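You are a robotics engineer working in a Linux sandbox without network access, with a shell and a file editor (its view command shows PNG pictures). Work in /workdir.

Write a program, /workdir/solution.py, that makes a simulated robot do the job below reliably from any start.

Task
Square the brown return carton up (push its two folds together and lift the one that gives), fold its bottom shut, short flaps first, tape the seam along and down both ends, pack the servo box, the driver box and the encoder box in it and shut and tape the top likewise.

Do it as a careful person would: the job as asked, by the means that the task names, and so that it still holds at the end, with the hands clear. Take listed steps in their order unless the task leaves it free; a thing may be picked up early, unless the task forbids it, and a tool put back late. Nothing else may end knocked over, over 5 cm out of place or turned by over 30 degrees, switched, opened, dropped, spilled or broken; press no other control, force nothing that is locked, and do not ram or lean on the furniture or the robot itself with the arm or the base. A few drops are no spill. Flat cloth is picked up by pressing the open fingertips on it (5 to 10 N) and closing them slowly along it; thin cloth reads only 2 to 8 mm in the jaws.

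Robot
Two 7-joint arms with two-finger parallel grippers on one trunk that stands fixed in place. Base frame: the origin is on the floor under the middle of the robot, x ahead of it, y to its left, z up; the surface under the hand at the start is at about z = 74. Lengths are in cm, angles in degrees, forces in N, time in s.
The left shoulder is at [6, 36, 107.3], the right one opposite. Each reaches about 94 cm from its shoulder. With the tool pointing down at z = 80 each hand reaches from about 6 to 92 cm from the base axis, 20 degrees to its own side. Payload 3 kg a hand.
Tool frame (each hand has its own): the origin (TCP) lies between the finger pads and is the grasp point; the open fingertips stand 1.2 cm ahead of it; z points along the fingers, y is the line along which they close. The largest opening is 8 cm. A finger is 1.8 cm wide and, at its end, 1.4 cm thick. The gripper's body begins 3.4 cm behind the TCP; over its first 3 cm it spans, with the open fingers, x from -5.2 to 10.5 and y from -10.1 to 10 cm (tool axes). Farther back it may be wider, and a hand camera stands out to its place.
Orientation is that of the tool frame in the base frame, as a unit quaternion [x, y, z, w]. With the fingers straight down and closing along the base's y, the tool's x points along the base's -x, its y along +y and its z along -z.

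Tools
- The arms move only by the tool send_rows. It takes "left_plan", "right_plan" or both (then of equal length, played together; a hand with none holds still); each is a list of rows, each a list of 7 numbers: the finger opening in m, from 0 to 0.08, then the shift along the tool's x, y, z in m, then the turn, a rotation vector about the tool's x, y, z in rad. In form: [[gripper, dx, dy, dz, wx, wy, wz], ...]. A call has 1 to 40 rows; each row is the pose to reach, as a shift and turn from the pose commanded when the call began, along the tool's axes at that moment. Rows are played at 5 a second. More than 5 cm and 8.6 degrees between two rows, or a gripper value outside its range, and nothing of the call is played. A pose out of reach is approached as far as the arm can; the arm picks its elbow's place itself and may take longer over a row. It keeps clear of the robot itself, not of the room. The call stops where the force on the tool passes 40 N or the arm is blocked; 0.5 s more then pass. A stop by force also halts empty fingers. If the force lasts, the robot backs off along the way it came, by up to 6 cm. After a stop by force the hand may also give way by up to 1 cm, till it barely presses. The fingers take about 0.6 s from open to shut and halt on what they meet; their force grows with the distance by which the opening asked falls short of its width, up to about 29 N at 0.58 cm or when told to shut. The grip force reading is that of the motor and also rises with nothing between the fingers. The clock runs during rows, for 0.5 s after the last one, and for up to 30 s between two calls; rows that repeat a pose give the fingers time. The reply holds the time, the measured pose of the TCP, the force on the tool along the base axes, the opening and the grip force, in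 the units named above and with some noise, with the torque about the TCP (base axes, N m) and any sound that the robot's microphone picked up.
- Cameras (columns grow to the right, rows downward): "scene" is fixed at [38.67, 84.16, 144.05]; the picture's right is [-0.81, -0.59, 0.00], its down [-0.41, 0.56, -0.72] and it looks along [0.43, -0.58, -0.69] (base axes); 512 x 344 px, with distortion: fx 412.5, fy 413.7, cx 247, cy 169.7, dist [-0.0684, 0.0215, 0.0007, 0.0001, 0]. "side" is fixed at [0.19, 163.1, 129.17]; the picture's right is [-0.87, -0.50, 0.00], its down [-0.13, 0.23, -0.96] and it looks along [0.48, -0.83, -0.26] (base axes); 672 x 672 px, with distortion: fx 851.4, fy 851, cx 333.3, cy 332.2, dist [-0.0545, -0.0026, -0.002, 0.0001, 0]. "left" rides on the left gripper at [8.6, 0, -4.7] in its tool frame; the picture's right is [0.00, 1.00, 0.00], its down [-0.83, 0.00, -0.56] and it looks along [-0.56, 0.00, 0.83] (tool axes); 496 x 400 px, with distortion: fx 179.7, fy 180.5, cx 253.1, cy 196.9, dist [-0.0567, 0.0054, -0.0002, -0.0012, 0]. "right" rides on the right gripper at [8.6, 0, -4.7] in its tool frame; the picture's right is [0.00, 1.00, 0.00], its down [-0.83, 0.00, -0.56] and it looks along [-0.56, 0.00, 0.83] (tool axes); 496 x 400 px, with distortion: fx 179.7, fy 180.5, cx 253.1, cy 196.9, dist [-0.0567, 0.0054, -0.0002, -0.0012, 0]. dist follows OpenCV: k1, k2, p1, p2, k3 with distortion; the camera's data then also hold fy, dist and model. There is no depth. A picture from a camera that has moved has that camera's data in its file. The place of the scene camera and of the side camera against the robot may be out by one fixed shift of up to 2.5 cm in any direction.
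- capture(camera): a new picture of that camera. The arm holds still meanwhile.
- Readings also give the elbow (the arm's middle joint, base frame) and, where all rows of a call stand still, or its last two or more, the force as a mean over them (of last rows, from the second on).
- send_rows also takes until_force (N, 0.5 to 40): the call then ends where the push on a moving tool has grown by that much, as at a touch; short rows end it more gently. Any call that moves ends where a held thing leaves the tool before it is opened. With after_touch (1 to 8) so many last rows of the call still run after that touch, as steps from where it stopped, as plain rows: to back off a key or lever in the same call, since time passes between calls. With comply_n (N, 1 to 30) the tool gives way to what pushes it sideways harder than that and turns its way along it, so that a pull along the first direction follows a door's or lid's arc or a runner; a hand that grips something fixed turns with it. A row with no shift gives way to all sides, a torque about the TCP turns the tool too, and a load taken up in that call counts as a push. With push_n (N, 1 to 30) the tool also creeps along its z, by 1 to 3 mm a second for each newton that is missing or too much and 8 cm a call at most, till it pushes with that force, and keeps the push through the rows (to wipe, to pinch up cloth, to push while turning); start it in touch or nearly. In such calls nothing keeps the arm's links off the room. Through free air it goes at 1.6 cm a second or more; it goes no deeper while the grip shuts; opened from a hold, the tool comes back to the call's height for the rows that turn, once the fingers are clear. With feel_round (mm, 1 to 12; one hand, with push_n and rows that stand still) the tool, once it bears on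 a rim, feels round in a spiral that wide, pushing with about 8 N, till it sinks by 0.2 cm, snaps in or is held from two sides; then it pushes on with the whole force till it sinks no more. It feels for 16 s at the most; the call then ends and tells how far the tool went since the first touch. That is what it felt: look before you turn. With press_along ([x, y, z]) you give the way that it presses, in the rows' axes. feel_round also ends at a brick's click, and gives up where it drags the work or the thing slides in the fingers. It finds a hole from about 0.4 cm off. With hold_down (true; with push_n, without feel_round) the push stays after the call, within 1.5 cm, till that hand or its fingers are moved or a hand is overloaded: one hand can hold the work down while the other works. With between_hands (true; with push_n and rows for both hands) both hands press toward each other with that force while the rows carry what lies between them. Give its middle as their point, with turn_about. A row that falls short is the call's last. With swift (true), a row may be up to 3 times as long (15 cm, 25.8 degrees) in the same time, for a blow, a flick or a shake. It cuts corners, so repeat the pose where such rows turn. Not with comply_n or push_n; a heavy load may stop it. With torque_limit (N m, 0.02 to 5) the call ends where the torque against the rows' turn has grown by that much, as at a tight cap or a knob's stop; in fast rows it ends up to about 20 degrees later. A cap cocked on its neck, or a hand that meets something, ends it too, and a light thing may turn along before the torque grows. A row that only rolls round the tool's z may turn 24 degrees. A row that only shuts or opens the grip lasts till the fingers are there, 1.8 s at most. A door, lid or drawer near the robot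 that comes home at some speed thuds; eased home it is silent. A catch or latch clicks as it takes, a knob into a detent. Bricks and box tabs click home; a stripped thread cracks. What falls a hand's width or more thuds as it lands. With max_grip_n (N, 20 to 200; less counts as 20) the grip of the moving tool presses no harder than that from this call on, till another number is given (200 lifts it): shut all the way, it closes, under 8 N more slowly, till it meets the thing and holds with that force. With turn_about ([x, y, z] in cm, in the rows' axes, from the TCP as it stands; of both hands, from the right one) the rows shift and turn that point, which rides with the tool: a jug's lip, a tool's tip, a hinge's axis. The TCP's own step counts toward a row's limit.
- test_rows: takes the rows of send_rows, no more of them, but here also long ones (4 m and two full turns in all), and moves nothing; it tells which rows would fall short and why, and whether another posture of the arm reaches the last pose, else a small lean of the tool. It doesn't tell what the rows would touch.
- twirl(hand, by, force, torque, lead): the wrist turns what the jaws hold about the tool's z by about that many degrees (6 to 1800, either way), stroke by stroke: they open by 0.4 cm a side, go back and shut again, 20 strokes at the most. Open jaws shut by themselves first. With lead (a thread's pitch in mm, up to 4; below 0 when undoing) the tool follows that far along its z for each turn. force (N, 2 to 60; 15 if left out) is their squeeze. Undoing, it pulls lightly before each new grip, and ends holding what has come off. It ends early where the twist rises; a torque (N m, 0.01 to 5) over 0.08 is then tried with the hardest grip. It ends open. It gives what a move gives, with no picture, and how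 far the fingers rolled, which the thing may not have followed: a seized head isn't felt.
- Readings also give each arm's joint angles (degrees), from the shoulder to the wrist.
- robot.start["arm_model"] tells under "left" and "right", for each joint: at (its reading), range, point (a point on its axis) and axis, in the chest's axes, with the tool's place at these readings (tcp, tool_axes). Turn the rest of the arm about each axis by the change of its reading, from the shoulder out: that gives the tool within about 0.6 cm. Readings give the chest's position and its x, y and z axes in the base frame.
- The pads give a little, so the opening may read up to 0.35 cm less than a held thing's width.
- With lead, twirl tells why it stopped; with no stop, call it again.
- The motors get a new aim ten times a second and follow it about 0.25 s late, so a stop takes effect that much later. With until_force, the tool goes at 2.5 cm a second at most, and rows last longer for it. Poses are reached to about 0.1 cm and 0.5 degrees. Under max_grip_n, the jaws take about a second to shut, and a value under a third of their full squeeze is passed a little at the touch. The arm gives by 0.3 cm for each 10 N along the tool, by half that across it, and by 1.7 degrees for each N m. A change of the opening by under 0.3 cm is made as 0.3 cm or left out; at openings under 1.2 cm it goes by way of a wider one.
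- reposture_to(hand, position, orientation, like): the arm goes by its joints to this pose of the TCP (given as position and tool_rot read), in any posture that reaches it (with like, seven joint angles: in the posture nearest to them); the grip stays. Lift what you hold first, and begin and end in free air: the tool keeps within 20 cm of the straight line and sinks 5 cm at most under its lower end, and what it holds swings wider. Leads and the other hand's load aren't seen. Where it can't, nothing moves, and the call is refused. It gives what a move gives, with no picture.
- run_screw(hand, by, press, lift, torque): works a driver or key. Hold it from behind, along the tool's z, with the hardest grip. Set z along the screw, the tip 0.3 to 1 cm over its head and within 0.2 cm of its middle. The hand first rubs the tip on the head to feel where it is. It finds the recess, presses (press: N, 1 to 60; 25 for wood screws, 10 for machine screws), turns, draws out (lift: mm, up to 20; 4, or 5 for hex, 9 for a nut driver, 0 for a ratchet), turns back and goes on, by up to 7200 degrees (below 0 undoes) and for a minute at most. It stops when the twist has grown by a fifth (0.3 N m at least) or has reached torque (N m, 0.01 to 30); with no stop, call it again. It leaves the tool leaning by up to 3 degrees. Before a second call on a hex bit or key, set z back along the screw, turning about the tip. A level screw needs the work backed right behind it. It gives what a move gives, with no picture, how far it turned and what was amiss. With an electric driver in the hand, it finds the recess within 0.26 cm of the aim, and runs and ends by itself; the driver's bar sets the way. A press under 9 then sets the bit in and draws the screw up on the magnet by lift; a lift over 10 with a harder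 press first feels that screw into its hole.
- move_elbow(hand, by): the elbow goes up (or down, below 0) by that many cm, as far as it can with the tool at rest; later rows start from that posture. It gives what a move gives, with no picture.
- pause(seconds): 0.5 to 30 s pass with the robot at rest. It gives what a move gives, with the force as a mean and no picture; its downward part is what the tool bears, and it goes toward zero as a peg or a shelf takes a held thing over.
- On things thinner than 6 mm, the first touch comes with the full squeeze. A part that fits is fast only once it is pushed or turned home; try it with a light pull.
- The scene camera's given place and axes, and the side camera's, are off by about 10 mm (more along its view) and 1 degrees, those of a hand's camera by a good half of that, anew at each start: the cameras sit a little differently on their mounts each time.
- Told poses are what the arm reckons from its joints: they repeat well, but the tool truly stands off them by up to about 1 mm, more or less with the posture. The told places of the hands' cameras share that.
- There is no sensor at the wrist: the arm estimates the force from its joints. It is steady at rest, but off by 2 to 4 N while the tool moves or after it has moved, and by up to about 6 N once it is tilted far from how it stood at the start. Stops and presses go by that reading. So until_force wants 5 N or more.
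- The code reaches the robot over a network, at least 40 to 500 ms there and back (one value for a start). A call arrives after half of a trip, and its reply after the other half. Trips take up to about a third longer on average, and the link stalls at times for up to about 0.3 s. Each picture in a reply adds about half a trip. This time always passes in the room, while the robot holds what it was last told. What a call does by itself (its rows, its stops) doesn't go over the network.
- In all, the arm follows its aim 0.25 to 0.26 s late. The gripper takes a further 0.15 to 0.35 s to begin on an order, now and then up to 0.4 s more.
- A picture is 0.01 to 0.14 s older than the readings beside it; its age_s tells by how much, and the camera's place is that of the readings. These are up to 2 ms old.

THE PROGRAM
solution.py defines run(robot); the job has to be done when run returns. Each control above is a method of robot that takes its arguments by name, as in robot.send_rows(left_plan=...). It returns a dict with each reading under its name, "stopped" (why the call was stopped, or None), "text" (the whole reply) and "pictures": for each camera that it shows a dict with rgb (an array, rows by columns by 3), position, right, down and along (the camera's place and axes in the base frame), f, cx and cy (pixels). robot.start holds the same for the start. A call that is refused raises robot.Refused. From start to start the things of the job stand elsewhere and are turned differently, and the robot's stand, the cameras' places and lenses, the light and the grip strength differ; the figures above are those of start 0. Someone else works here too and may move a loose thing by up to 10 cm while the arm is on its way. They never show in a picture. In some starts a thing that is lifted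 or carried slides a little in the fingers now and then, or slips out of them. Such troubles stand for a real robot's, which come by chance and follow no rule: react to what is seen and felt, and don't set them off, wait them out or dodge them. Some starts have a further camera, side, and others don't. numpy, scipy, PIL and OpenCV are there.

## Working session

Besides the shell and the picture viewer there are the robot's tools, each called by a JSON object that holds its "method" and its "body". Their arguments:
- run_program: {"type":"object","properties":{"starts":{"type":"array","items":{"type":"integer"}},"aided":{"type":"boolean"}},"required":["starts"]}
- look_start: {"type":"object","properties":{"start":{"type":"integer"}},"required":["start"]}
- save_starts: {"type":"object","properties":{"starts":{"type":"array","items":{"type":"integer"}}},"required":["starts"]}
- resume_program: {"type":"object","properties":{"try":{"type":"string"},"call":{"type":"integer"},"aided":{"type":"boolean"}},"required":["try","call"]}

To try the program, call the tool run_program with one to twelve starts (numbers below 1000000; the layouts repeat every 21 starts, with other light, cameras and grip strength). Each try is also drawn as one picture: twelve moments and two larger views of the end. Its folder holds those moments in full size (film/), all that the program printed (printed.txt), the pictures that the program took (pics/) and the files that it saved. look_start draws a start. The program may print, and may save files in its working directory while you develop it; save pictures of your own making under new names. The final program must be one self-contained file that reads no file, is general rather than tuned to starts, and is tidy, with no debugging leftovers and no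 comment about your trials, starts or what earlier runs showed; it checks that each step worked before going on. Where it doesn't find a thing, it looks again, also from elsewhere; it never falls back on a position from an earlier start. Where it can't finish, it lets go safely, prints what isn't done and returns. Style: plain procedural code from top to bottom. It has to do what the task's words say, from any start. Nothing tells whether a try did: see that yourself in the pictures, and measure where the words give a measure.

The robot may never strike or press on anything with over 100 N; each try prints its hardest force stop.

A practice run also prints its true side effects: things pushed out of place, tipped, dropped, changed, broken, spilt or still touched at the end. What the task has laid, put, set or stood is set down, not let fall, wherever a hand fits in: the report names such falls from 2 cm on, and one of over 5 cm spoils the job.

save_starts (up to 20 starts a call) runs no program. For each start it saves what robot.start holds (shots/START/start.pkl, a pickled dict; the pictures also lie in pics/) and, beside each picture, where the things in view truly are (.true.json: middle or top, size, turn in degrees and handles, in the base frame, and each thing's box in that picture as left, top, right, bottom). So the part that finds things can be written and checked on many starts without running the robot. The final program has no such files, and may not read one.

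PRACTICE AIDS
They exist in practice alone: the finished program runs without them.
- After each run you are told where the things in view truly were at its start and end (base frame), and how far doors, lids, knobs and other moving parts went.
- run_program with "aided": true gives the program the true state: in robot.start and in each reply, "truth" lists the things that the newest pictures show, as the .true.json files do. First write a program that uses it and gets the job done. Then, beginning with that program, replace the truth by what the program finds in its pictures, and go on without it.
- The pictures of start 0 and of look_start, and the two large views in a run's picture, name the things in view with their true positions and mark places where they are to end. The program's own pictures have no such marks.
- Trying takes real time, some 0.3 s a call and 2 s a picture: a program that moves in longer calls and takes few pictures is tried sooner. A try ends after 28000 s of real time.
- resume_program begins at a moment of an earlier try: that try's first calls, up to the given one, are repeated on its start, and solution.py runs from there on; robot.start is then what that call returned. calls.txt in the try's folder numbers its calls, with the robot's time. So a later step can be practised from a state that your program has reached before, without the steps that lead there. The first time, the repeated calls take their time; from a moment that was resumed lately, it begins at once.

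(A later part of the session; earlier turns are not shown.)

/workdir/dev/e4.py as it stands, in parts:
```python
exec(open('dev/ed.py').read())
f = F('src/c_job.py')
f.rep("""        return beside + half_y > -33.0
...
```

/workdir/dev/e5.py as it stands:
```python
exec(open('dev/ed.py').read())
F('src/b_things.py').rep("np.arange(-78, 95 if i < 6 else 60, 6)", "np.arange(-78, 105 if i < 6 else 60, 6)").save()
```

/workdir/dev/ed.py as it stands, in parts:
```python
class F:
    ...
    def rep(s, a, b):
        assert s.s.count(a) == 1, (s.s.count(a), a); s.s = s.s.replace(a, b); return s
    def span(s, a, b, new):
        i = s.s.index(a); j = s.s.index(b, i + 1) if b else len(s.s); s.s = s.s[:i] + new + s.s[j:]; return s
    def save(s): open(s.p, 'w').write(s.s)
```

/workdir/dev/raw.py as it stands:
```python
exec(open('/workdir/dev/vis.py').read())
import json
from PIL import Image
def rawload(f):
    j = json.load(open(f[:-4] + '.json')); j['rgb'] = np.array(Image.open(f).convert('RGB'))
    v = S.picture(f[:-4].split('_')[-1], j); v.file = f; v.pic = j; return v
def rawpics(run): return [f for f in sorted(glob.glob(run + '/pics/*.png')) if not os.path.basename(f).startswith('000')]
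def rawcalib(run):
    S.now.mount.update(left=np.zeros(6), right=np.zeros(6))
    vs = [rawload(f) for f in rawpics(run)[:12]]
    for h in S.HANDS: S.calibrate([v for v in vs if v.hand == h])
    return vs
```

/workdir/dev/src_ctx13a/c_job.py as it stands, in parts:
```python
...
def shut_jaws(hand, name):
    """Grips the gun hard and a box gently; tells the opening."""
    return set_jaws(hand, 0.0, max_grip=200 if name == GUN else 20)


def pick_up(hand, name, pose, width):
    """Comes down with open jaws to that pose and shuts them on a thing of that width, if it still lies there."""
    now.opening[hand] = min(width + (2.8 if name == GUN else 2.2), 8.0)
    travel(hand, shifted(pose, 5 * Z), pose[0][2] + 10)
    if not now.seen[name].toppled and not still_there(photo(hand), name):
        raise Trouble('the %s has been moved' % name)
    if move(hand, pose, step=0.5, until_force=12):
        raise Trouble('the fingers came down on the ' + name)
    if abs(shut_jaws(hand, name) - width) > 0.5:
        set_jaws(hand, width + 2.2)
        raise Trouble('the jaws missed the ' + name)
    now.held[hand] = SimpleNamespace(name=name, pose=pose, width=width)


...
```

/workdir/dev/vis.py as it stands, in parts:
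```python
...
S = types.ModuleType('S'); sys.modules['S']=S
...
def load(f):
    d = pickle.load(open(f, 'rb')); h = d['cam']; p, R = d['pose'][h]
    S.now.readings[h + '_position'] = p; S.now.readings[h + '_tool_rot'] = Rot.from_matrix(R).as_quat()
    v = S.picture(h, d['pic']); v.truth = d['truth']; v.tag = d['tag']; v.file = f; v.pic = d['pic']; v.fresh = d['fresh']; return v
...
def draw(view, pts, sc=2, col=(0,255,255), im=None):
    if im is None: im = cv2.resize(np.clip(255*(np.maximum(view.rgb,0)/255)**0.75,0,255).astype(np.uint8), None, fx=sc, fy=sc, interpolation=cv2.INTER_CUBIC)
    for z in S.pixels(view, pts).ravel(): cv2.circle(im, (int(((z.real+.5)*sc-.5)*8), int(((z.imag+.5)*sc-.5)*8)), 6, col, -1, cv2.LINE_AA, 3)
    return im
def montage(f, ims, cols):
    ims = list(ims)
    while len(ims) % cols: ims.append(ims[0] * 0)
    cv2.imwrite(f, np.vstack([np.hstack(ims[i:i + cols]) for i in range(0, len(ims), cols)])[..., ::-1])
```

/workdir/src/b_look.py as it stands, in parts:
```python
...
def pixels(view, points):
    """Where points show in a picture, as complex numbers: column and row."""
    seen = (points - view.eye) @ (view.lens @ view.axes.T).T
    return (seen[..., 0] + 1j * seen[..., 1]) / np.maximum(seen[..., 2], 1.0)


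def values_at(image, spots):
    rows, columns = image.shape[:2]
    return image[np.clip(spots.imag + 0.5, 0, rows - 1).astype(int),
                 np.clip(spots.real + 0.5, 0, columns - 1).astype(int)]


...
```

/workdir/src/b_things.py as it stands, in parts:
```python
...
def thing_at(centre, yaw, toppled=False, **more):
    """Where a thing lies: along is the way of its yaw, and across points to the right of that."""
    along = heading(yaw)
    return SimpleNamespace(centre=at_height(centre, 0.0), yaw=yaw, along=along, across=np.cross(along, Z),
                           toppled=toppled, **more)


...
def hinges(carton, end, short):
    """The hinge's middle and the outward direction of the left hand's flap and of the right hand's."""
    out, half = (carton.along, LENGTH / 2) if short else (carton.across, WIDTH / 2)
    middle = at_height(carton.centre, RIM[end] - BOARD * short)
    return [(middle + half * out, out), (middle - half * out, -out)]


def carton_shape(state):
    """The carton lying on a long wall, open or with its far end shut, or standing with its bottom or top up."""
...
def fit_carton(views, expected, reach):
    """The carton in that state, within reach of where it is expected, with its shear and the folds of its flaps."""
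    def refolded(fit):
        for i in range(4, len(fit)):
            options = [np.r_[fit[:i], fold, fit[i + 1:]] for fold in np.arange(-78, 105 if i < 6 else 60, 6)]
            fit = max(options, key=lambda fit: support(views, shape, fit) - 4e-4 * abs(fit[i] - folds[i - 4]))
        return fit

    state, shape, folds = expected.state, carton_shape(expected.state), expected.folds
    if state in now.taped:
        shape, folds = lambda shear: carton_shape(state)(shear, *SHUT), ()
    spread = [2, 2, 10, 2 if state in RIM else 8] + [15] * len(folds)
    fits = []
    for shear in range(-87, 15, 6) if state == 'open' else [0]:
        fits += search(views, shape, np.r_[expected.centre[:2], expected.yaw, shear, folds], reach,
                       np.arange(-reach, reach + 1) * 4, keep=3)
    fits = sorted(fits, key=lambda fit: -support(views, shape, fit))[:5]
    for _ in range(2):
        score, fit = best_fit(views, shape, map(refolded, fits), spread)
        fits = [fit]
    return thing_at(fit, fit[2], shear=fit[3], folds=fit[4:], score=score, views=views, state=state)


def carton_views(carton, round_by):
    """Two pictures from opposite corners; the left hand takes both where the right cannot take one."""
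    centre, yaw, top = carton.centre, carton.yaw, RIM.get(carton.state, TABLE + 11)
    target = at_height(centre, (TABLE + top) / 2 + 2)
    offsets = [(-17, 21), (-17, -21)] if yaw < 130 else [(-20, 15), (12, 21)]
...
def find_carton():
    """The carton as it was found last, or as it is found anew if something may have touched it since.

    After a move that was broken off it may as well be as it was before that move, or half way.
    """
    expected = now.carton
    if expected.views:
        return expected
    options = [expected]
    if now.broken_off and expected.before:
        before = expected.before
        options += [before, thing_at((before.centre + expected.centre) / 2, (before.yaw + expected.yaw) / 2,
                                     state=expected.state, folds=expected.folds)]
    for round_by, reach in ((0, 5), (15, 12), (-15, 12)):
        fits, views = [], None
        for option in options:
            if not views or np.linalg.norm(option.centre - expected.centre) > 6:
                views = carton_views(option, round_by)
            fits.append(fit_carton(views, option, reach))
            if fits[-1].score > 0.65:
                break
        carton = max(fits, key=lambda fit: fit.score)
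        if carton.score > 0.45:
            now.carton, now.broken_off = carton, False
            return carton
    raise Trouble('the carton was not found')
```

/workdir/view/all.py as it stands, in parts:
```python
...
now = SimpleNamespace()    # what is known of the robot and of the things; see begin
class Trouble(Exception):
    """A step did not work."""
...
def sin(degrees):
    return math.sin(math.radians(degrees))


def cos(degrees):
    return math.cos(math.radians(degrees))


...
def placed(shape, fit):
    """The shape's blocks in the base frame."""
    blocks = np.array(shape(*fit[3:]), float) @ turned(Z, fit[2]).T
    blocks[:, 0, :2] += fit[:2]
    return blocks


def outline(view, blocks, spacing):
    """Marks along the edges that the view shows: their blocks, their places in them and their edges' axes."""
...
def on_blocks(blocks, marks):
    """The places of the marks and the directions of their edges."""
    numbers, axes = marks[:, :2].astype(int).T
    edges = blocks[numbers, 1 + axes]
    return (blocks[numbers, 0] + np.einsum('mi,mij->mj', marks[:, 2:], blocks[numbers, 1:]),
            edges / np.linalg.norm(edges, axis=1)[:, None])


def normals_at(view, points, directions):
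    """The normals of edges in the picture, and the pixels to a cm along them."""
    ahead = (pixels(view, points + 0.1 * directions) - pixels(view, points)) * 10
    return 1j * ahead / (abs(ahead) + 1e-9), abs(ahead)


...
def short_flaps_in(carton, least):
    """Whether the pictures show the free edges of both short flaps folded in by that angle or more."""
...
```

```bash
cd /workdir; cat > dev/t13.py <<'E'
exec(open('/workdir/dev/raw.py').read())
from scipy.ndimage import maximum_filter
run = 'runs/099_start1006'
vs = rawcalib(run); S.now.edge = 54.0; print(S.now.mount)
def L(k): return rawload(glob.glob(run + '/pics/%03d_*.png' % k)[0])
ims = []
for a in (160, 163, 170, 180):
    v = [L(a), L(a + 1)]
    c = S.fit_carton(v, S.thing_at([63.5, 18], 90, state='bottom', folds=(92, 92, 0, 0)), 5)
    print(a, c.centre, c.yaw, c.shear, c.folds, c.score, S.short_flaps_in(c, 78))
    folds = np.arange(60, 116, 4)
    for hinge, out in S.hinges(c, 'bottom', True):
        tp = hinge + S.FLAP * (np.outer(np.cos(np.radians(folds)), S.Z) - np.outer(np.sin(np.radians(folds)), out))
        points = tp[:, None] + np.outer(np.arange(-1, 4, 0.3), c.across)
        for view in v:
            n = S.normals_at(view, points, c.across)[0]
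            print('   ', (100 * (S.values_at(view.lines, S.pixels(view, points)) / n ** 2).real.mean(axis=1)).round())
    sh = S.placed(S.carton_shape('bottom'), np.r_[c.centre[:2], c.yaw, c.shear, c.folds])
    for view in v: ims.append(draw(view, S.on_blocks(sh, S.outline(view, sh, 0.7))[0], sc=2)[50:500, 250:750])
montage('view/a.png', ims, 4)
run = 'runs/099_start1011'
montage('view/b.png', [np.clip(L(k).rgb * 1.3, 0, 255).astype(np.uint8) for k in (343, 345, 360, 362, 374, 376)], 3)
E
python3 dev/t13.py
```

```text
{'left': array([ 0.35,  0.12,  0.03,  0.23, -0.16, -0.14]), 'right': array([ 0.13, -0.29,  0.79, -0.86,  0.39,  0.43])}
160 [63.47 17.69  0.  ] 90.42382243614816 -0.9142305808850195 [113.77 101.93   2.53  -3.61] 0.4970186718710058 True
    [ -2.   1.  -4.  13.   7.   0. -13. -17.  55.  94.  60.  36. -31.   7.]
    [-10.  -8. -17.   1.  18.  -8.  -8.  37.  84.  87.  43.   8. -29. -63.]
    [ 22. -34.   8. -34. -12.   5.  22.  67.  86.  63. -10. -20. -31. -35.]
    [-46. -38. -31. -18. -26. -18.  15.  80.  94.  66.  11.  27.   2.   3.]
163 [63.44 17.49  0.  ] 90.7334954614742 1.5385124332588422 [ 99.04 101.61   2.73  -2.71] 0.5083859979380263 False
    [-12.  -8.  -4.  -8.   2.  -1. -34. -15.  27.  39.  35.  24. -10.   3.]
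    [ 17. -18.   3.  -8.   0.   7.  -3.  38.  93.  94.  69.  25. -10. -16.]
    [-44.  26.   0.  -9. -10. -12.  -2.  54.  43.  15. -12. -20. -19. -23.]
    [-26. -43. -30. -45. -39. -31.   9.  67.  75.  36.  20. -18.   4. -10.]
170 [63.48 17.67  0.  ] 90.44164884893492 -0.9181155230115139 [115.99  94.23   2.32  -3.64] 0.475608232357533 True
    [-19.   1.  13.  11. -38.  -9. -23.  17.  74.  86.  40.  -2.  24.   9.]
    [-17. -41. -24.  -1.  26.  13.  -4.  42.  78.  85.  46.  -8. -13. -45.]
    [ -3.   7.   0.  -1.  24.   9.  33.  66.  87.  59.  27.  -7. -39. -43.]
    [-34. -26.  -9. -27. -18. -19.  23.  81.  93.  41.  37. -10.  20.   1.]
180 [63.45 17.85  0.  ] 90.86782021292015 1.0330480218060776 [128.2  104.64   2.43  -3.43] 0.481516545638009 True
    [-13.  -8. -13.  -0.  17.   6.  -9.   1.  41.  80.  67.  22.  -7. -15.]
    [ -3.   5.   8. -11. -16. -23.   1.   0.  21.  70.  76.  44.   8. -27.]
    [  2. -14.  -7. -13.  -3.   8.  52.  63.  86.  61. -24. -50. -24. -35.]
    [-38. -11. -25. -27. -17. -21. -28.  -9.  44.  92.  81.   8.  12.   1.]
```

View /workdir/view/a.png

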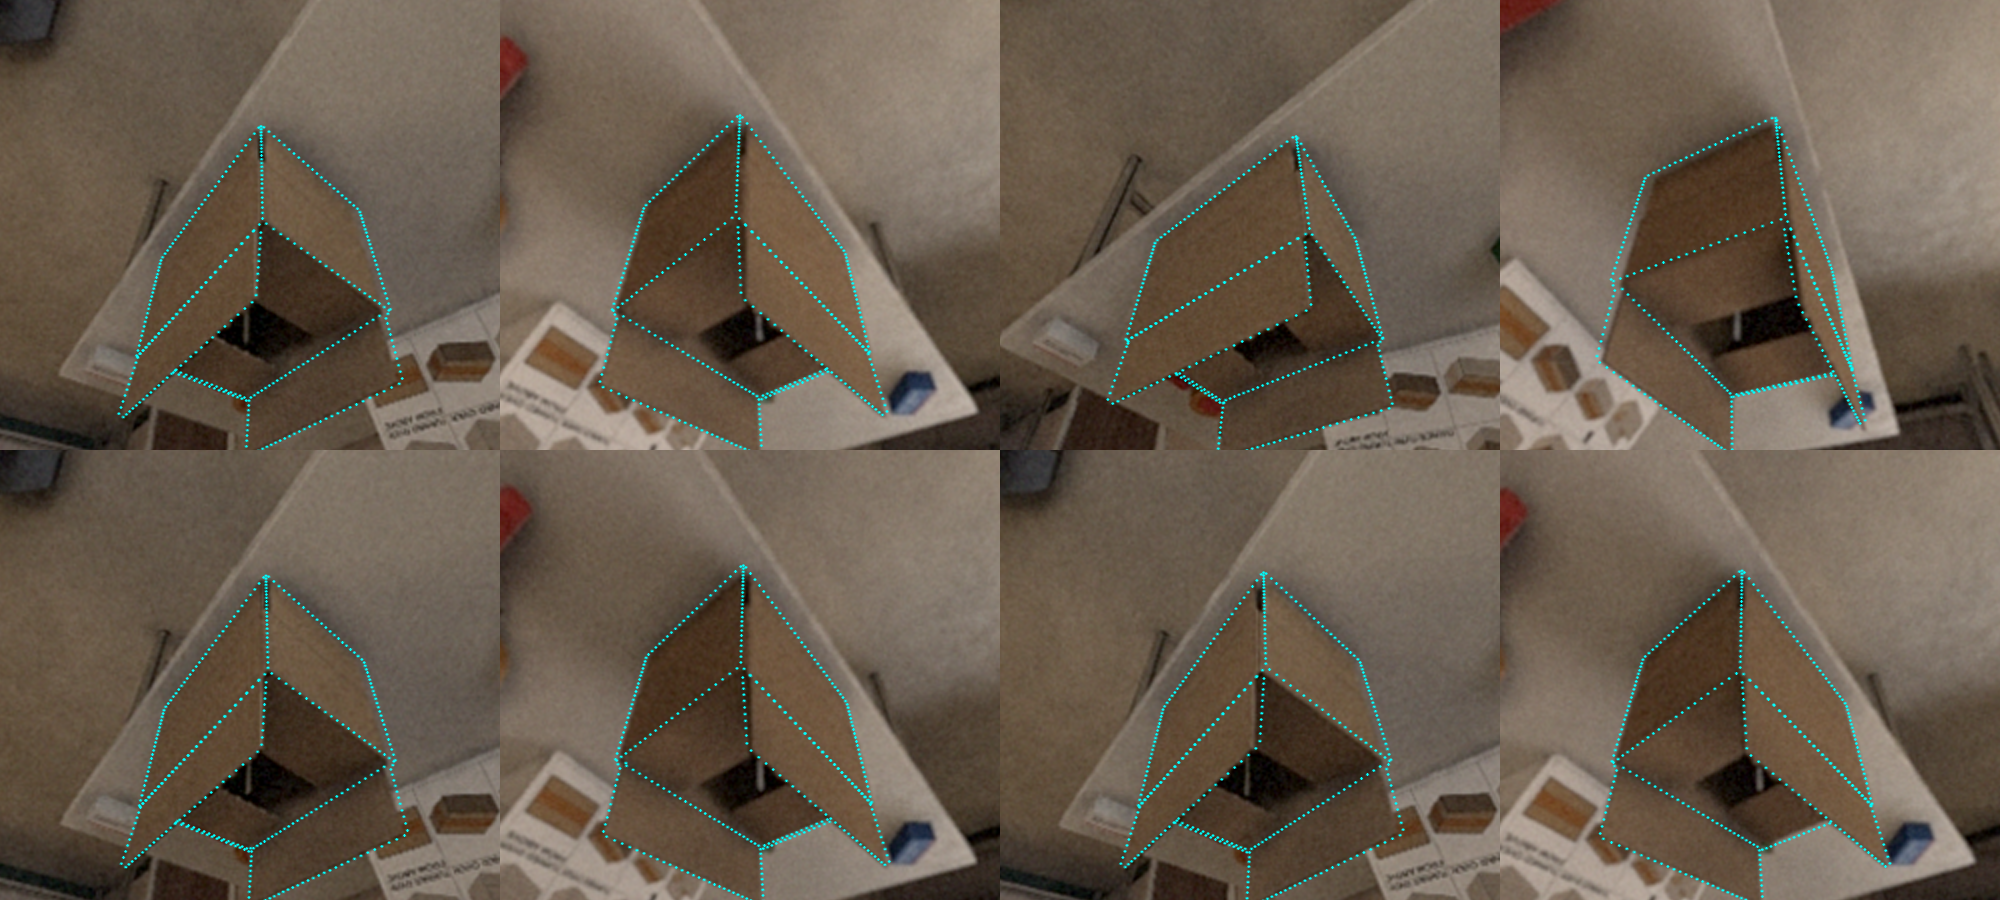

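View /workdir/view/b.png

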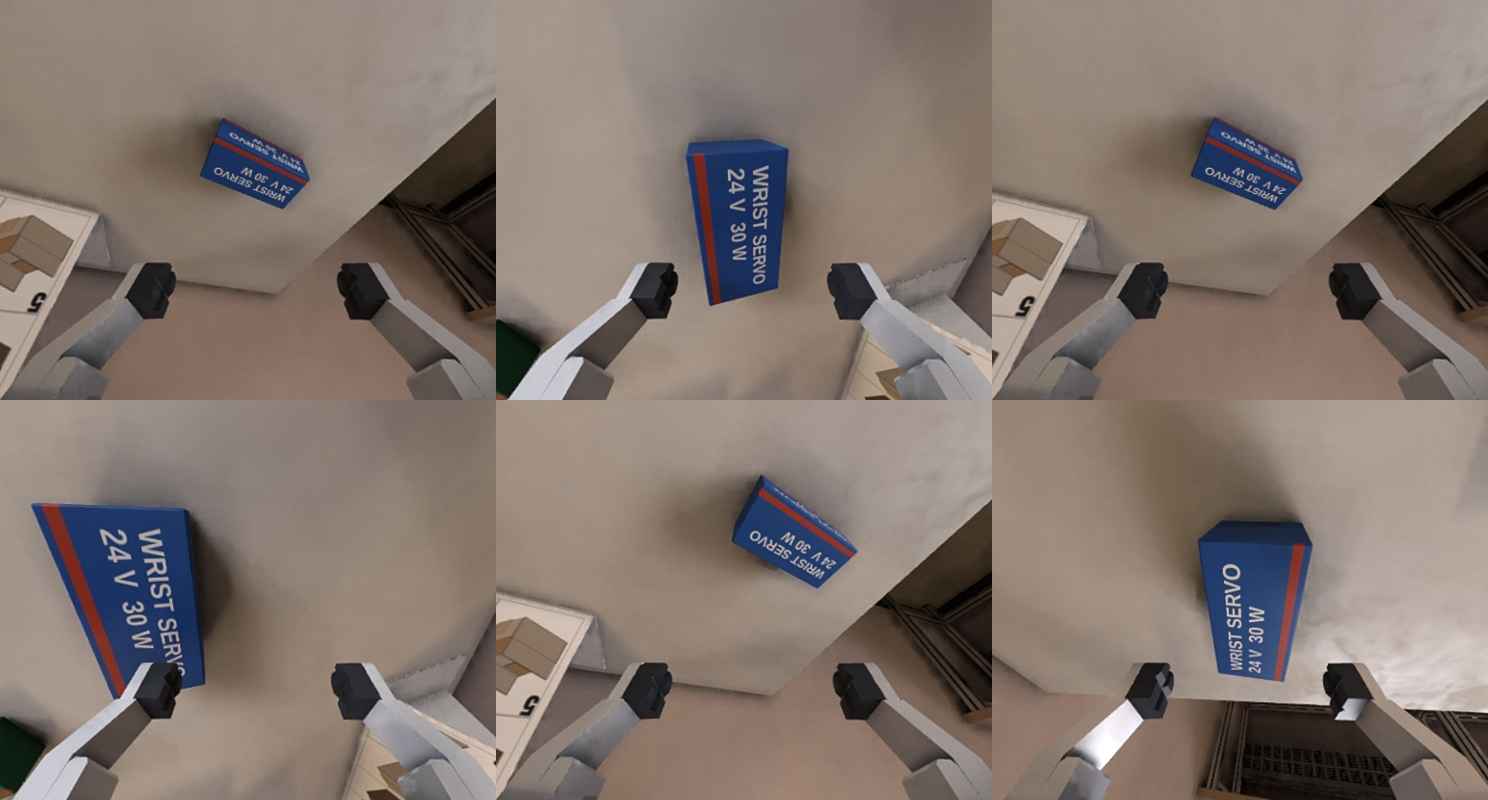

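```bash
cd /workdir; python3 - <<'E'
L = open('runs/099_start1011/calls.txt').read().splitlines()
import glob, os
pics = sorted(os.path.basename(f) for f in glob.glob('runs/099_start1011/pics/*.png') if not os.path.basename(f).startswith('000'))
caps = [l for l in L if 'capture' in l]
for p, c in zip(pics, caps):
    if p[:3] in ('345', '362'): print(p, c); n = int(c.split()[0]); print(L[n:n + 7])
E
cat runs/099_start1011/printed.txt | head
```

```text
345_left.png 299 710.3 s capture
['300 713.0 s send_rows', '301 714.8 s send_rows', '302 716.4 s send_rows', '303 721.6 s send_rows', '304 723.0 s reposture_to', '305 724.1 s send_rows', '306 727.1 s send_rows']
362_left.png 315 746.4 s capture
['316 751.3 s send_rows', '317 752.8 s reposture_to', '318 754.0 s send_rows', '319 757.0 s send_rows', '320 757.1 s capture', '321 757.2 s capture', '322 764.7 s send_rows']
While moving the driver box aside: stopped in row 5 (left hand): the held thing left the tool; the commanded pose is now the measured one
While packing the servo box: the jaws missed the servo box
While packing the servo box: the servo box has been moved
While packing the driver box: stopped in row 7 (left hand): the held thing left the tool; the commanded pose is now the measured one
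The carton is packed and taped.
```

```bash
cd /workdir; cat > solution.py <<'E'
def run(robot):
    def show(tag, r): print(tag, r['time'], r['left_position'], r['left_opening'], r['left_grasp_force'], r['left_force'], r['stopped'], [t for t in r.get('truth') or [] if t['name'] == 'servo box'])
    show('start', robot.start); print(robot.start['text'][:900])
    show('pause', robot.pause(seconds=1))
    show('again', robot.send_rows(left_plan=[[0, 0, 0, 0, 0, 0, 0]] * 2, max_grip_n=20))
E
```

```text
(no output)
```

{"method": "resume_program", "body": {"try": "099_start1011", "call": 301, "aided": true}}

```text
start 1011: the program ran to its end; ended at 717 s after 2 calls; force stops 0; side effects: pk servo is still touched; picture: runs/100_start1011/film.png
truly, at the start (base frame, cm): brown return carton middle [76.3, 31.4, 74.2], turned -100.0 degrees; servo box middle [84.7, 63.9, 76.1], turned -99.0 degrees; brown return carton inside top [72.4, 32.1, 81.3], turned -100.0 degrees; driver box middle [65.4, 50.8, 75.5], turned 36.0 degrees; encoder box middle [81.5, -23.2, 75.7], turned -162.0 degrees; brown return carton left bottom flap middle [69.2, 35.7, 74.8], turned to 0.0 degrees (shut 90.0, open 0.0); red tape gun middle [76.4, -4.1, 76.9], turned 18.0 degrees; brown return carton front bottom flap middle [68.3, 32.8, 74.2], turned to 0.0 degrees (shut 90.0, open 0.0); brown return carton right bottom flap middle [65.9, 15.9, 74.4], turned to -0.0 degrees (shut 90.0, open 0.0); brown return carton back bottom flap middle [66.0, 19.0, 75.1], turned to 0.0 degrees (shut 90.0, open 0.0); brown return carton left wall middle [76.8, 34.4, 74.8], turned to 2.0 degrees (shut 90.0, open 0.0); brown return carton back wall middle [74.0, 17.6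, 75.1], turned to 178.0 degrees (shut 90.0, open 0.0); brown return carton back top flap middle [82.0, 16.3, 75.1], turned to 0.0 degrees (shut 90.0, open 0.0); brown return carton left top flap middle [84.5, 33.1, 74.8], turned to 0.0 degrees (shut 90.0, open 0.0)
truly, at the end (base frame, cm): brown return carton middle [69.8, 15.2, 78.7], turned -91.0 degrees; servo box middle [84.3, 64.0, 76.2], turned -100.0 degrees; brown return carton inside top [62.7, 15.4, 74.8], turned -91.0 degrees; driver box middle [62.1, 58.2, 75.5], turned 0.0 degrees; encoder box middle [60.1, -18.6, 75.7], turned -180.0 degrees; brown return carton right top flap middle [62.5, 1.8, 84.1], turned to -70.0 degrees (shut 90.0, open 0.0); brown return carton right wall middle [62.5, 5.2, 78.7], turned to 90.1 degrees (shut 90.0, open 0.0); brown return carton left top flap middle [62.9, 28.9, 84.1], turned to -70.8 degrees (shut 90.0, open 0.0); red tape gun middle [81.5, -7.7, 76.9], turned 1.0 degrees; brown return carton left wall middle [62.8, 25.6, 78.7], turned to 90.1 degrees (shut 90.0, open 0.0)
truly, parts that move: brown return carton left bottom flap turns from 90 (shut) to 0 (open) degrees: 0 at the start, 0 to 163 on the way, 95.4 at the end; brown return carton front bottom flap turns from 90 (shut) to 0 (open) degrees: 0 at the start, 0 to 90.6 on the way, 90.4 at the end; brown return carton right bottom flap turns from 90 (shut) to 0 (open) degrees: -0 at the start, -0 to 154.5 on the way, 91.7 at the end; brown return carton back bottom flap turns from 90 (shut) to 0 (open) degrees: 0 at the start, 0 to 90.5 on the way, 90.4 at the end; brown return carton left wall turns from 90 (shut) to 0 (open) degrees: 2 at the start, 2 to 129.1 on the way, 90.1 at the end; brown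 return carton back wall turns from 90 (shut) to 0 (open) degrees: 178 at the start, 50.9 to 178 on the way, 89.9 at the end; brown return carton back top flap turns from 90 (shut) to 0 (open) degrees: 0 at the start, -100.6 to 2.2 on the way, -51.3 at the end; brown return carton left top flap turns from 90 (shut) to 0 (open) degrees: 0 at the start, -135.4 to 0 on the way, -70.8 at the end
start 714.8 [84.21, 63.73, 77.21] 5.74 15.8 [-0.6, -1.1, 2.6] None [{'name': 'servo box', 'centre': [84.3, 64.0, 76.2], 'size': [10.5, 5.2, 4.2], 'yaw': -100.0, 'tilt': 2, 'foot_top_z': [74.0, 78.4]}]
time: 714.8
left_position: [84.21, 63.73, 77.21]
left_tool_rot: [0.747, 0.645, 0.154, 0.048]
left_force: [-0.6, -1.1, 2.6]
left_mean force: [-0.39, -1.03, 1.52]
left_moment: [0.09, 0.04, -0.1]
left_opening: 5.74
left_grasp_force: 15.8
left_joint angles: [-30.7, 71.7, 19.2, 56.4, -29.0, 37.1, -104.9]
left_elbow: [35.28, 50.21, 109.81]
right_position: [57.97, -25.01, 105.98]
right_tool_rot: [-0.003, 1.0, 0.004, 0.001]
right_force: [-1.2, -0.7, 0.7]
right_mean force: [-1.21, -0.67, 0.7]
right_moment: [0.09, -0.1, 0.01]
right_opening: 7.99
right_grasp_force: 0.1
right_joint angles: [4.9, -2.2, 6.9, 122.9, 0.7, 59.1, 11.1]
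right_elbow: [12.89, -34.41, 139.21]
left joints allow a turn about the tool's z of: [110.0, -250.0]
chest position: [-0.0, -0.02, 107.29]
chest axes: [[1.0, 0.0, 0.0001], [0.0, 1.0, 0.0001], [-0.0001, -0.0001, 1.0]]
pause 716.3 [84.23, 63.73, 77.21] 5.7 17.9 [0.3, -0.1, 1.7] None [{'name': 'servo box', 'centre': [84.3, 64.0, 76.2], 'size': [10.5, 5.2, 4.2], 'yaw': -100.0, 'tilt': 2, 'foot_top_z': [74.0, 78.3]}]
again 717.3 [84.23, 63.73, 77.21] 5.7 19.1 [0.2, -0.2, 1.7] None [{'name': 'servo box', 'centre': [84.3, 64.0, 76.2], 'size': [10.5, 5.2, 4.2], 'yaw': -100.0, 'tilt': 2, 'foot_top_z': [74.0, 78.3]}]
```

```bash
cd /workdir; cp dev/solution_v1.py solution.py; grep -h -A0 "shut_jaws" runs/09[0-8]_*/log.txt | grep -o " o[0-9.]*" | awk '{printf "%.1f\n", substr($1,2)}' | sort -n | uniq -c | tr '\n' ';'; python3 - <<'E'
from scipy.spatial.transform import Rotation as R; import numpy as np
M = R.from_quat([0.747, 0.645, 0.154, 0.048]).as_matrix(); print(M.round(3), np.degrees(np.arctan2(M[1,1], M[0,1])))
E
grep -h "jaws missed" runs/*/log.txt runs/*/printed.txt | wc -l; grep -l "jaws missed" runs/0[89]*/log.txt
```

```text
      8 0.0;      1 0.1;      1 1.9;     74 2.2;     33 4.5;      2 4.6;      1 4.7;     44 4.9;     26 5.1;     13 5.2;      1 5.7;[[ 0.121  0.949  0.292]
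 [ 0.978 -0.163  0.127]
 [ 0.168  0.27  -0.948]] -9.770787521972798
7
runs/093_start171/log.txt
runs/093_start176/log.txt
```

```bash
cd /workdir; for s in 171 176; do grep -B6 -A2 "jaws missed" runs/093_start$s/log.txt | cut -c1-170; echo; done; grep -h -B3 -A5 "shut_jaws.* o5.[67]" runs/09[0-8]_*/log.txt | cut -c1-170
```

```text
258 pick_up:822 L84.2,63.7,82.2 F-0,-1,-0 o7.41 q-32,65,20 |   
   pre servo box s0.90
260 pick_up:825 L84.2,63.8,77.2 F1,0,1 o7.41 |   
261 pick_up:827 L84.2,63.8,77.3 F2,0,4 o5.74 | [servo_84.4,64.0,76.1_y-100_t0]  
   grip left 16.9
262 pick_up:828 L84.2,63.8,77.2 F1,0,0 o7.41 |   
TROUBLE 12 262 the jaws missed the servo box
263 rest:245 L57.9,45.8,105.9 F2,0,-2 q-33,-3,22 | bb=90 bt=-54 ft=-50 lb=94  
264 place_elbow:233 L58.0,46.0,106.0 F1,-0,-1 R58.1,-25.0,106.0 F-1,0,0 |   

241 pick_up:822 L75.6,51.1,83.3 F0,-1,-1 o7.40 | rb=92 [servo_75.6,51.6,76.1_y-178_t0]  
   pre servo box s0.81
243 pick_up:825 L75.6,51.1,78.3 F-2,1,-1 o7.40 | [servo_79.4,59.5,76.1_y-180_t0]  
244 pick_up:827 L75.6,51.1,78.3 F-2,1,-2 o0.00 |   
   grip left 22.7
245 pick_up:828 L75.6,51.1,78.3 F-2,1,-2 o7.40 |   
TROUBLE 12 245 the jaws missed the servo box
246 rest:245 L58.1,45.9,106.1 F2,0,0 |   
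247 rest:245 R58.0,-24.9,106.0 F-1,0,-3 |   

298 pick_up:839 L84.2,63.5,82.1 F-1,-1,1 o7.40 |   
   pre servo box s0.73
300 pick_up:842 L84.1,63.5,77.0 F-1,-1,2 o7.40 |   
301 shut_jaws:833 L84.2,63.6,77.1 F-0,-0,4 o5.69 | [servo_84.4,64.0,76.1_y-99_t1]  
   grip left 16.9
302 put_down:857 L62.5,70.0,78.3 F0,-1,-2 o5.13 | [servo_62.1,70.0,76.6_y0_t1]  
303 put_down:858 L62.5,70.0,77.7 F-4,-3,9 o5.12 | [servo_62.2,70.0,76.1_y0_t0]  
304 release:851 L62.5,70.0,77.8 F-1,-1,-0 o7.42 |   
305 put_down:860 L62.5,69.9,85.1 F-1,1,0 o7.42 |   
```

```bash
cd /workdir; python3 - <<'E'
exec(open('dev/ed.py').read())
F('src/c_job.py').rep("if abs(shut_jaws(hand, name) - width) > 0.5:", "if not width - 0.5 < shut_jaws(hand, name) < width + 0.9:").save()
F('src/b_things.py').span('''    for round_by, reach in ((0, 5), (15, 12), (-15, 12)):
        fits, views''', None, '''    fits = []
    for round_by, reach, least in ((0, 5, 0.45), (15, 12, 0.45), (-15, 12, 0.39)):
        views = None
        for option in options:
            if not views or np.linalg.norm(option.centre - expected.centre) > 6:
                views = carton_views(option, round_by)
            fits.append(fit_carton(views, option, reach))
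            if fits[-1].score > 0.65:
                break
        carton = max(fits, key=lambda fit: fit.score)
        if carton.score > least:
            now.carton, now.broken_off = carton, False
            return carton
    raise Trouble('the carton was not found')
''').save()
E
cat > dev/t14.py <<'E'
exec(open('/workdir/dev/raw.py').read())
from scipy.ndimage import maximum_filter
R = [np.arange(-1, 4, .3), np.arange(0.5, 5.5, .3), np.arange(1.5, 5.5, .3), np.arange(2, 6, .3)]
def score(c, least):
    out = []
    for r in R:
        vals = []
        for hinge, o in S.hinges(c, c.state, True):
            pts = np.array([hinge + S.FLAP * (S.Z * S.cos(f) - o * S.sin(f)) for f in range(least, 116, 2)])[:, None] + np.outer(r, c.across)
            vals.append(np.min([maximum_filter((S.values_at(v.lines, S.pixels(v, pts)) / S.normals_at(v, pts, c.across)[0] ** 2).real.mean(axis=1), 5) for v in c.views], axis=0).max())
        out.append(vals)
    return np.array(out)
res = {}
if sys.argv[1] == '0':
    run = 'runs/099_start1006'; rawcalib(run)
    for a in (160, 163, 170):
        v = [rawload(glob.glob(run + '/pics/%03d_*.png' % k)[0]) for k in (a, a + 1)]
        print(a, score(S.fit_carton(v, S.thing_at([63.5, 18], 90, state='bottom', folds=(92, 92, 0, 0)), 5), 78).min(axis=1))
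for run in (sorted(glob.glob('runs/095_*')) + sorted(glob.glob('runs/098_*')) + sorted(glob.glob('runs/093_*')))[int(sys.argv[1])::2]:
    done=set()
    for f in sorted(glob.glob(run+'/fit_*.pkl')):
        d=pickle.load(open(f,'rb')); st=d['state']
        if st not in S.RIM or not len(d['folds']): continue
        key=(st,tuple(np.round(d['folds'][:2])), bool(d['folds'][2]<18))
        if not (key[2] and key[1] in ((92,92),(58,58),(0,0))) or key in done: continue
        done.add(key)
        fs=[glob.glob(run+'/look_%03d_*'%k)[0] for k in d['looks']]
        S.now.mount.update(pickle.load(open(fs[0],'rb'))['mount']); vs=[load(x) for x in fs]
        c=S.fit_carton(vs,S.thing_at(d['expected'][0],d['expected'][1],state=st,folds=d['folds']),5)
        res.setdefault(key[:2], []).append(np.r_[score(c, 78 if st == 'bottom' else 48), [[c.score] * 2]])
for k, v in res.items():
    v = np.array(v); print(k, len(v), 'min', v.min(axis=(0, 2)), 'max', v.max(axis=(0, 2)))
E
export OMP_NUM_THREADS=1; (python3 dev/t14.py 0 > view/o0.txt & python3 dev/t14.py 1 > view/o1.txt; wait); cat view/o0.txt view/o1.txt
```

```text
160 [0.87 0.65 0.62 0.49]
163 [0.39 0.62 0.59 0.38]
170 [0.85 0.72 0.69 0.56]
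('bottom', (np.int64(0), np.int64(0))) 18 min [-0.15 -0.28 -0.28 -0.27  0.49] max [0.31 0.26 0.22 0.25 0.6 ]
('bottom', (np.int64(92), np.int64(92))) 18 min [0.86 0.72 0.61 0.55 0.5 ] max [0.98 0.98 0.98 0.94 0.63]
('top', (np.int64(0), np.int64(0))) 18 min [-0.11 -0.06 -0.12 -0.13  0.52] max [0.43 0.39 0.35 0.37 0.62]
('top', (np.int64(58), np.int64(58))) 18 min [0.7  0.54 0.46 0.44 0.62] max [0.99 0.98 0.98 0.97 0.75]
('bottom', (np.int64(0), np.int64(0))) 17 min [-0.07 -0.16 -0.3  -0.2   0.49] max [0.23 0.26 0.22 0.27 0.61]
('bottom', (np.int64(92), np.int64(92))) 17 min [0.78 0.68 0.64 0.52 0.51] max [0.97 0.97 0.97 0.91 0.67]
('top', (np.int64(0), np.int64(0))) 17 min [-0.18 -0.11 -0.21 -0.19  0.53] max [0.25 0.28 0.31 0.25 0.59]
('top', (np.int64(58), np.int64(58))) 17 min [0.66 0.54 0.46 0.36 0.57] max [0.99 0.98 0.98 0.98 0.77]
```

```bash
cd /workdir; dev/go 0 99 - 5; cp -r src dev/src_ctx13b
```

```text
(no output)
```

{"method": "run_program", "body": {"starts": [1003,1005,221,222,223,224,225,226,227,228,229,230], "aided": true}}

```text
start 1003: the program ran to its end; ended at 1229 s after 483 calls; force stops 0; side effects: none; picture: runs/101_start1003/film.png
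truly, at the start (base frame, cm): brown return carton middle [75.6, 30.0, 74.2], turned -121.0 degrees; servo box middle [69.3, 50.1, 76.1], turned -92.0 degrees; brown return carton inside top [72.2, 32.0, 81.3], turned -121.0 degrees; driver box middle [85.1, 48.6, 75.5], turned -164.0 degrees; encoder box middle [64.6, -15.6, 75.7], turned -53.0 degrees; brown return carton right wall middle [66.7, 15.5, 74.4], turned to 2.0 degrees (shut 90.0, open 0.0); red tape gun middle [76.6, 0.0, 76.9], turned 2.0 degrees; brown return carton right bottom flap middle [60.1, 19.5, 74.4], turned to -0.0 degrees (shut 90.0, open 0.0); brown return carton left bottom flap middle [70.5, 36.6, 74.8], turned to 0.0 degrees (shut 90.0, open 0.0); brown return carton front bottom flap middle [68.6, 34.2, 74.2], turned to 0.0 degrees (shut 90.0, open 0.0); brown return carton back wall middle [68.3, 18.0, 75.1], turned to 178.0 degrees (shut 90.0, open 0.0); brown return carton back bottom flap middle [61.3, 22.3, 75.1], turned to 0.0 degrees (shut 90.0, open 0.0); brown return carton back top flap middle [75.2, 13.8, 75.1], turned to 0.0 degrees (shut 90.0, open 0.0)
truly, at the end (base frame, cm): brown return carton middle [70.7, 21.7, 78.7], turned -92.0 degrees; servo box middle [64.1, 28.5, 76.8], turned 177.0 degrees; brown return carton inside top [63.5, 22.0, 74.8], turned -92.0 degrees; driver box middle [63.6, 16.0, 76.2], turned 174.0 degrees; encoder box middle [63.7, 21.5, 76.1], turned -3.0 degrees; brown return carton left top flap middle [63.7, 28.7, 82.9], turned to 90.0 degrees (shut 90.0, open 0.0); brown return carton left wall middle [63.9, 32.3, 78.7], turned to 90.8 degrees (shut 90.0, open 0.0); brown return carton back top flap middle [59.9, 22.4, 83.3],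 turned to 90.2 degrees (shut 90.0, open 0.0); brown return carton front top flap middle [67.1, 21.9, 83.3], turned to 90.3 degrees (shut 90.0, open 0.0); brown return carton back wall middle [56.3, 22.5, 78.7], turned to 89.2 degrees (shut 90.0, open 0.0); brown return carton left bottom flap middle [63.7, 28.7, 74.5], turned to 89.7 degrees (shut 90.0, open 0.0); brown return carton right top flap middle [63.3, 15.5, 82.9], turned to 90.0 degrees (shut 90.0, open 0.0); brown return carton back bottom flap middle [59.9, 22.4, 74.2], turned to 90.0 degrees (shut 90.0, open 0.0); brown return carton front bottom flap middle [67.1, 21.9, 74.2], turned to 90.0 degrees (shut 90.0, open 0.0); brown return carton right wall middle [63.1, 12.0, 78.7], turned to 90.8 degrees (shut 90.0, open 0.0); red tape gun middle [76.9, 0.0, 76.9], turned 2.0 degrees
truly, parts that move: brown return carton right wall turns from 90 (shut) to 0 (open) degrees: 2 at the start, 2 to 131.7 on the way, 90.8 at the end; brown return carton right bottom flap turns from 90 (shut) to 0 (open) degrees: -0 at the start, -0 to 154.4 on the way, 89.7 at the end; brown return carton left bottom flap turns from 90 (shut) to 0 (open) degrees: 0 at the start, 0 to 161.5 on the way, 89.7 at the end; brown return carton front bottom flap turns from 90 (shut) to 0 (open) degrees: 0 at the start, 0 to 90.5 on the way, 90 at the end; brown return carton back wall turns from 90 (shut) to 0 (open) degrees: 178 at the start, 48.3 to 178 on the way, 89.2 at the end; brown return carton back bottom flap turns from 90 (shut) to 0 (open) degrees: 0 at the start, 0 to 90.6 on the way, 90 at the end; brown return carton back top flap turns from 90 (shut) to 0 (open) degrees: 0 at the start, -102.7 to 90.2 on the way, 90.2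 at the end; brown return carton left wall turns from 90 (shut) to 0 (open) degrees: 2 at the start, 2 to 131.7 on the way, 90.8 at the end
While 3: 48 stopped in row 6 (right hand): the held thing left the tool; the comma
DONE

start 1005: the program ran to its end; ended at 1157 s after 463 calls; force stops 0; side effects: none; picture: runs/101_start1005/film.png
truly, at the start (base frame, cm): brown return carton middle [72.3, 36.0, 74.2], turned -90.0 degrees; servo box middle [71.1, 73.2, 76.1], turned -125.0 degrees; brown return carton inside top [68.3, 36.0, 81.3], turned -90.0 degrees; driver box middle [70.1, 57.4, 75.5], turned 20.0 degrees; encoder box middle [64.6, -15.7, 75.7], turned -48.0 degrees; brown return carton right bottom flap middle [64.5, 19.0, 74.4], turned to -0.0 degrees (shut 90.0, open 0.0); red tape gun middle [75.2, 2.4, 76.9], turned 2.0 degrees; brown return carton back bottom flap middle [64.2, 22.0, 75.1], turned to 0.0 degrees (shut 90.0, open 0.0); brown return carton left bottom flap middle [64.5, 39.0, 74.8], turned to 0.0 degrees (shut 90.0, open 0.0); brown return carton back wall middle [72.3, 22.0, 75.1], turned to 178.0 degrees (shut 90.0, open 0.0); brown return carton front bottom flap middle [64.2, 36.0, 74.2], turned to 0.0 degrees (shut 90.0, open 0.0); brown return carton back top flap middle [80.4, 22.0, 75.1], turned to 0.0 degrees (shut 90.0, open 0.0); brown return carton left wall middle [72.3, 39.0, 74.8], turned to 2.0 degrees (shut 90.0, open 0.0)
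truly, at the end (base frame, cm): brown return carton middle [70.5, 24.3, 78.7], turned -92.0 degrees; servo box middle [64.1, 30.9, 76.8], turned 176.0 degrees; brown return carton inside top [63.3, 24.5, 74.8], turned -92.0 degrees; driver box middle [63.1, 18.4, 76.2], turned 178.0 degrees; encoder box middle [63.4, 23.7, 76.2], turned -2.0 degrees; brown return carton left top flap middle [63.5, 31.2, 82.9], turned to 90.0 degrees (shut 90.0, open 0.0); brown return carton left wall middle [63.7, 34.7, 78.7], turned to 90.1 degrees (shut 90.0, open 0.0); brown return carton back top flap middle [59.7, 24.7, 83.3], turned to 90.3 degrees (shut 90.0, open 0.0); brown return carton front top flap middle [66.9, 24.4, 83.3], turned to 90.3 degrees (shut 90.0, open 0.0); brown return carton back wall middle [56.1, 24.8, 78.7], turned to 89.9 degrees (shut 90.0, open 0.0); brown return carton left bottom flap middle [63.5, 31.2, 74.5], turned to 89.7 degrees (shut 90.0, open 0.0); brown return carton right top flap middle [63.1, 18.0, 82.9], turned to 90.0 degrees (shut 90.0, open 0.0); brown return carton back bottom flap middle [59.7, 24.7, 74.2], turned to 90.0 degrees (shut 90.0, open 0.0); brown return carton front bottom flap middle [66.9, 24.4, 74.2], turned to 90.0 degrees (shut 90.0, open 0.0); brown return carton right wall middle [63.0, 14.4, 78.7], turned to 90.1 degrees (shut 90.0, open 0.0); brown return carton right bottom flap middle [63.1, 18.0, 74.5], turned to 89.7 degrees (shut 90.0, open 0.0)
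truly, parts that move: brown return carton right bottom flap turns from 90 (shut) to 0 (open) degrees: -0 at the start, -0 to 155.4 on the way, 89.7 at the end; brown return carton back bottom flap turns from 90 (shut) to 0 (open) degrees: 0 at the start, 0 to 90.7 on the way, 90 at the end; brown return carton left bottom flap turns from 90 (shut) to 0 (open) degrees: 0 at the start, 0 to 157.8 on the way, 89.7 at the end; brown return carton back wall turns from 90 (shut) to 0 (open) degrees: 178 at the start, 48.7 to 178 on the way, 89.9 at the end; brown return carton front bottom flap turns from 90 (shut) to 0 (open) degrees: 0 at the start, 0 to 90.7 on the way, 90 at the end; brown return carton back top flap turns from 90 (shut) to 0 (open) degrees: 0 at the start, -104.6 to 90.3 on the way, 90.3 at the end; brown return carton left wall turns from 90 (shut) to 0 (open) degrees: 2 at the start, 2 to 131.3 on the way, 90.1 at the end; brown return carton left top flap turns from 90 (shut) to 0 (open) degrees: 0 at the start, -134 to 122.8 on the way, 90 at the end
While 12: 265 stopped in row 4 (left hand): the held thing left the tool; the comman
DONE

start 221: the program ran to its end; ended at 1080 s after 435 calls; force stops 0; side effects: none; picture: runs/101_start221/film.png
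truly, at the start (base frame, cm): brown return carton middle [72.3, 36.0, 74.2], turned -90.0 degrees; servo box middle [75.7, 68.7, 76.1], turned -180.0 degrees; brown return carton inside top [68.3, 36.0, 81.3], turned -90.0 degrees; driver box middle [67.7, 57.2, 75.5], turned -73.0 degrees; encoder box middle [64.7, -14.8, 75.7], turned -165.0 degrees; brown return carton right bottom flap middle [64.6, 19.0, 74.4], turned to -0.0 degrees (shut 90.0, open 0.0); brown return carton back bottom flap middle [64.2, 22.0, 75.1], turned to 0.0 degrees (shut 90.0, open 0.0); red tape gun middle [75.2, 2.4, 76.9], turned 2.0 degrees; brown return carton back wall middle [72.3, 22.0, 75.1], turned to 178.0 degrees (shut 90.0, open 0.0); brown return carton left bottom flap middle [64.6, 39.0, 74.8], turned to 0.0 degrees (shut 90.0, open 0.0); brown return carton front bottom flap middle [64.2, 36.0, 74.2], turned to 0.0 degrees (shut 90.0, open 0.0)
truly, at the end (base frame, cm): brown return carton middle [70.6, 24.3, 78.7], turned -93.0 degrees; servo box middle [64.3, 31.5, 76.8], turned -2.0 degrees; brown return carton inside top [63.4, 24.7, 74.8], turned -93.0 degrees; driver box middle [63.5, 18.9, 76.2], turned 175.0 degrees; encoder box middle [64.2, 24.3, 76.1], turned -2.0 degrees; brown return carton left top flap middle [63.8, 31.3, 82.9], turned to 90.0 degrees (shut 90.0, open 0.0); brown return carton left wall middle [64.0, 34.9, 78.7], turned to 90.0 degrees (shut 90.0, open 0.0); brown return carton back top flap middle [59.8, 24.9, 83.3], turned to 90.3 degrees (shut 90.0, open 0.0); brown return carton front top flap middle [67.0, 24.5, 83.3], turned to 90.3 degrees (shut 90.0, open 0.0); brown return carton back wall middle [56.3, 25.1, 78.7],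 turned to 90.0 degrees (shut 90.0, open 0.0); brown return carton left bottom flap middle [63.8, 31.3, 74.5], turned to 89.7 degrees (shut 90.0, open 0.0); brown return carton right top flap middle [63.1, 18.1, 82.9], turned to 90.0 degrees (shut 90.0, open 0.0); brown return carton back bottom flap middle [59.8, 24.9, 74.2], turned to 90.0 degrees (shut 90.0, open 0.0); brown return carton front bottom flap middle [67.0, 24.5, 74.2], turned to 90.0 degrees (shut 90.0, open 0.0); brown return carton right wall middle [62.8, 14.5, 78.7], turned to 90.0 degrees (shut 90.0, open 0.0); brown return carton right bottom flap middle [63.1, 18.1, 74.5], turned to 89.7 degrees (shut 90.0, open 0.0)
truly, parts that move: brown return carton right bottom flap turns from 90 (shut) to 0 (open) degrees: -0 at the start, -0 to 154.6 on the way, 89.7 at the end; brown return carton back bottom flap turns from 90 (shut) to 0 (open) degrees: 0 at the start, 0 to 90.6 on the way, 90 at the end; brown return carton back wall turns from 90 (shut) to 0 (open) degrees: 178 at the start, 49.2 to 178 on the way, 90 at the end; brown return carton left bottom flap turns from 90 (shut) to 0 (open) degrees: 0 at the start, 0 to 159.1 on the way, 89.7 at the end; brown return carton front bottom flap turns from 90 (shut) to 0 (open) degrees: 0 at the start, 0 to 90.6 on the way, 90 at the end; brown return carton left wall turns from 90 (shut) to 0 (open) degrees: 2 at the start, 2 to 130.8 on the way, 90 at the end; brown return carton left top flap turns from 90 (shut) to 0 (open) degrees: 0 at the start, -136.4 to 122.9 on the way, 90 at the end; brown return carton front top flap turns from 90 (shut) to 0 (open) degrees: 0 at the start, -94.3 to 90.4 on the way, 90.3 at the end
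DONE

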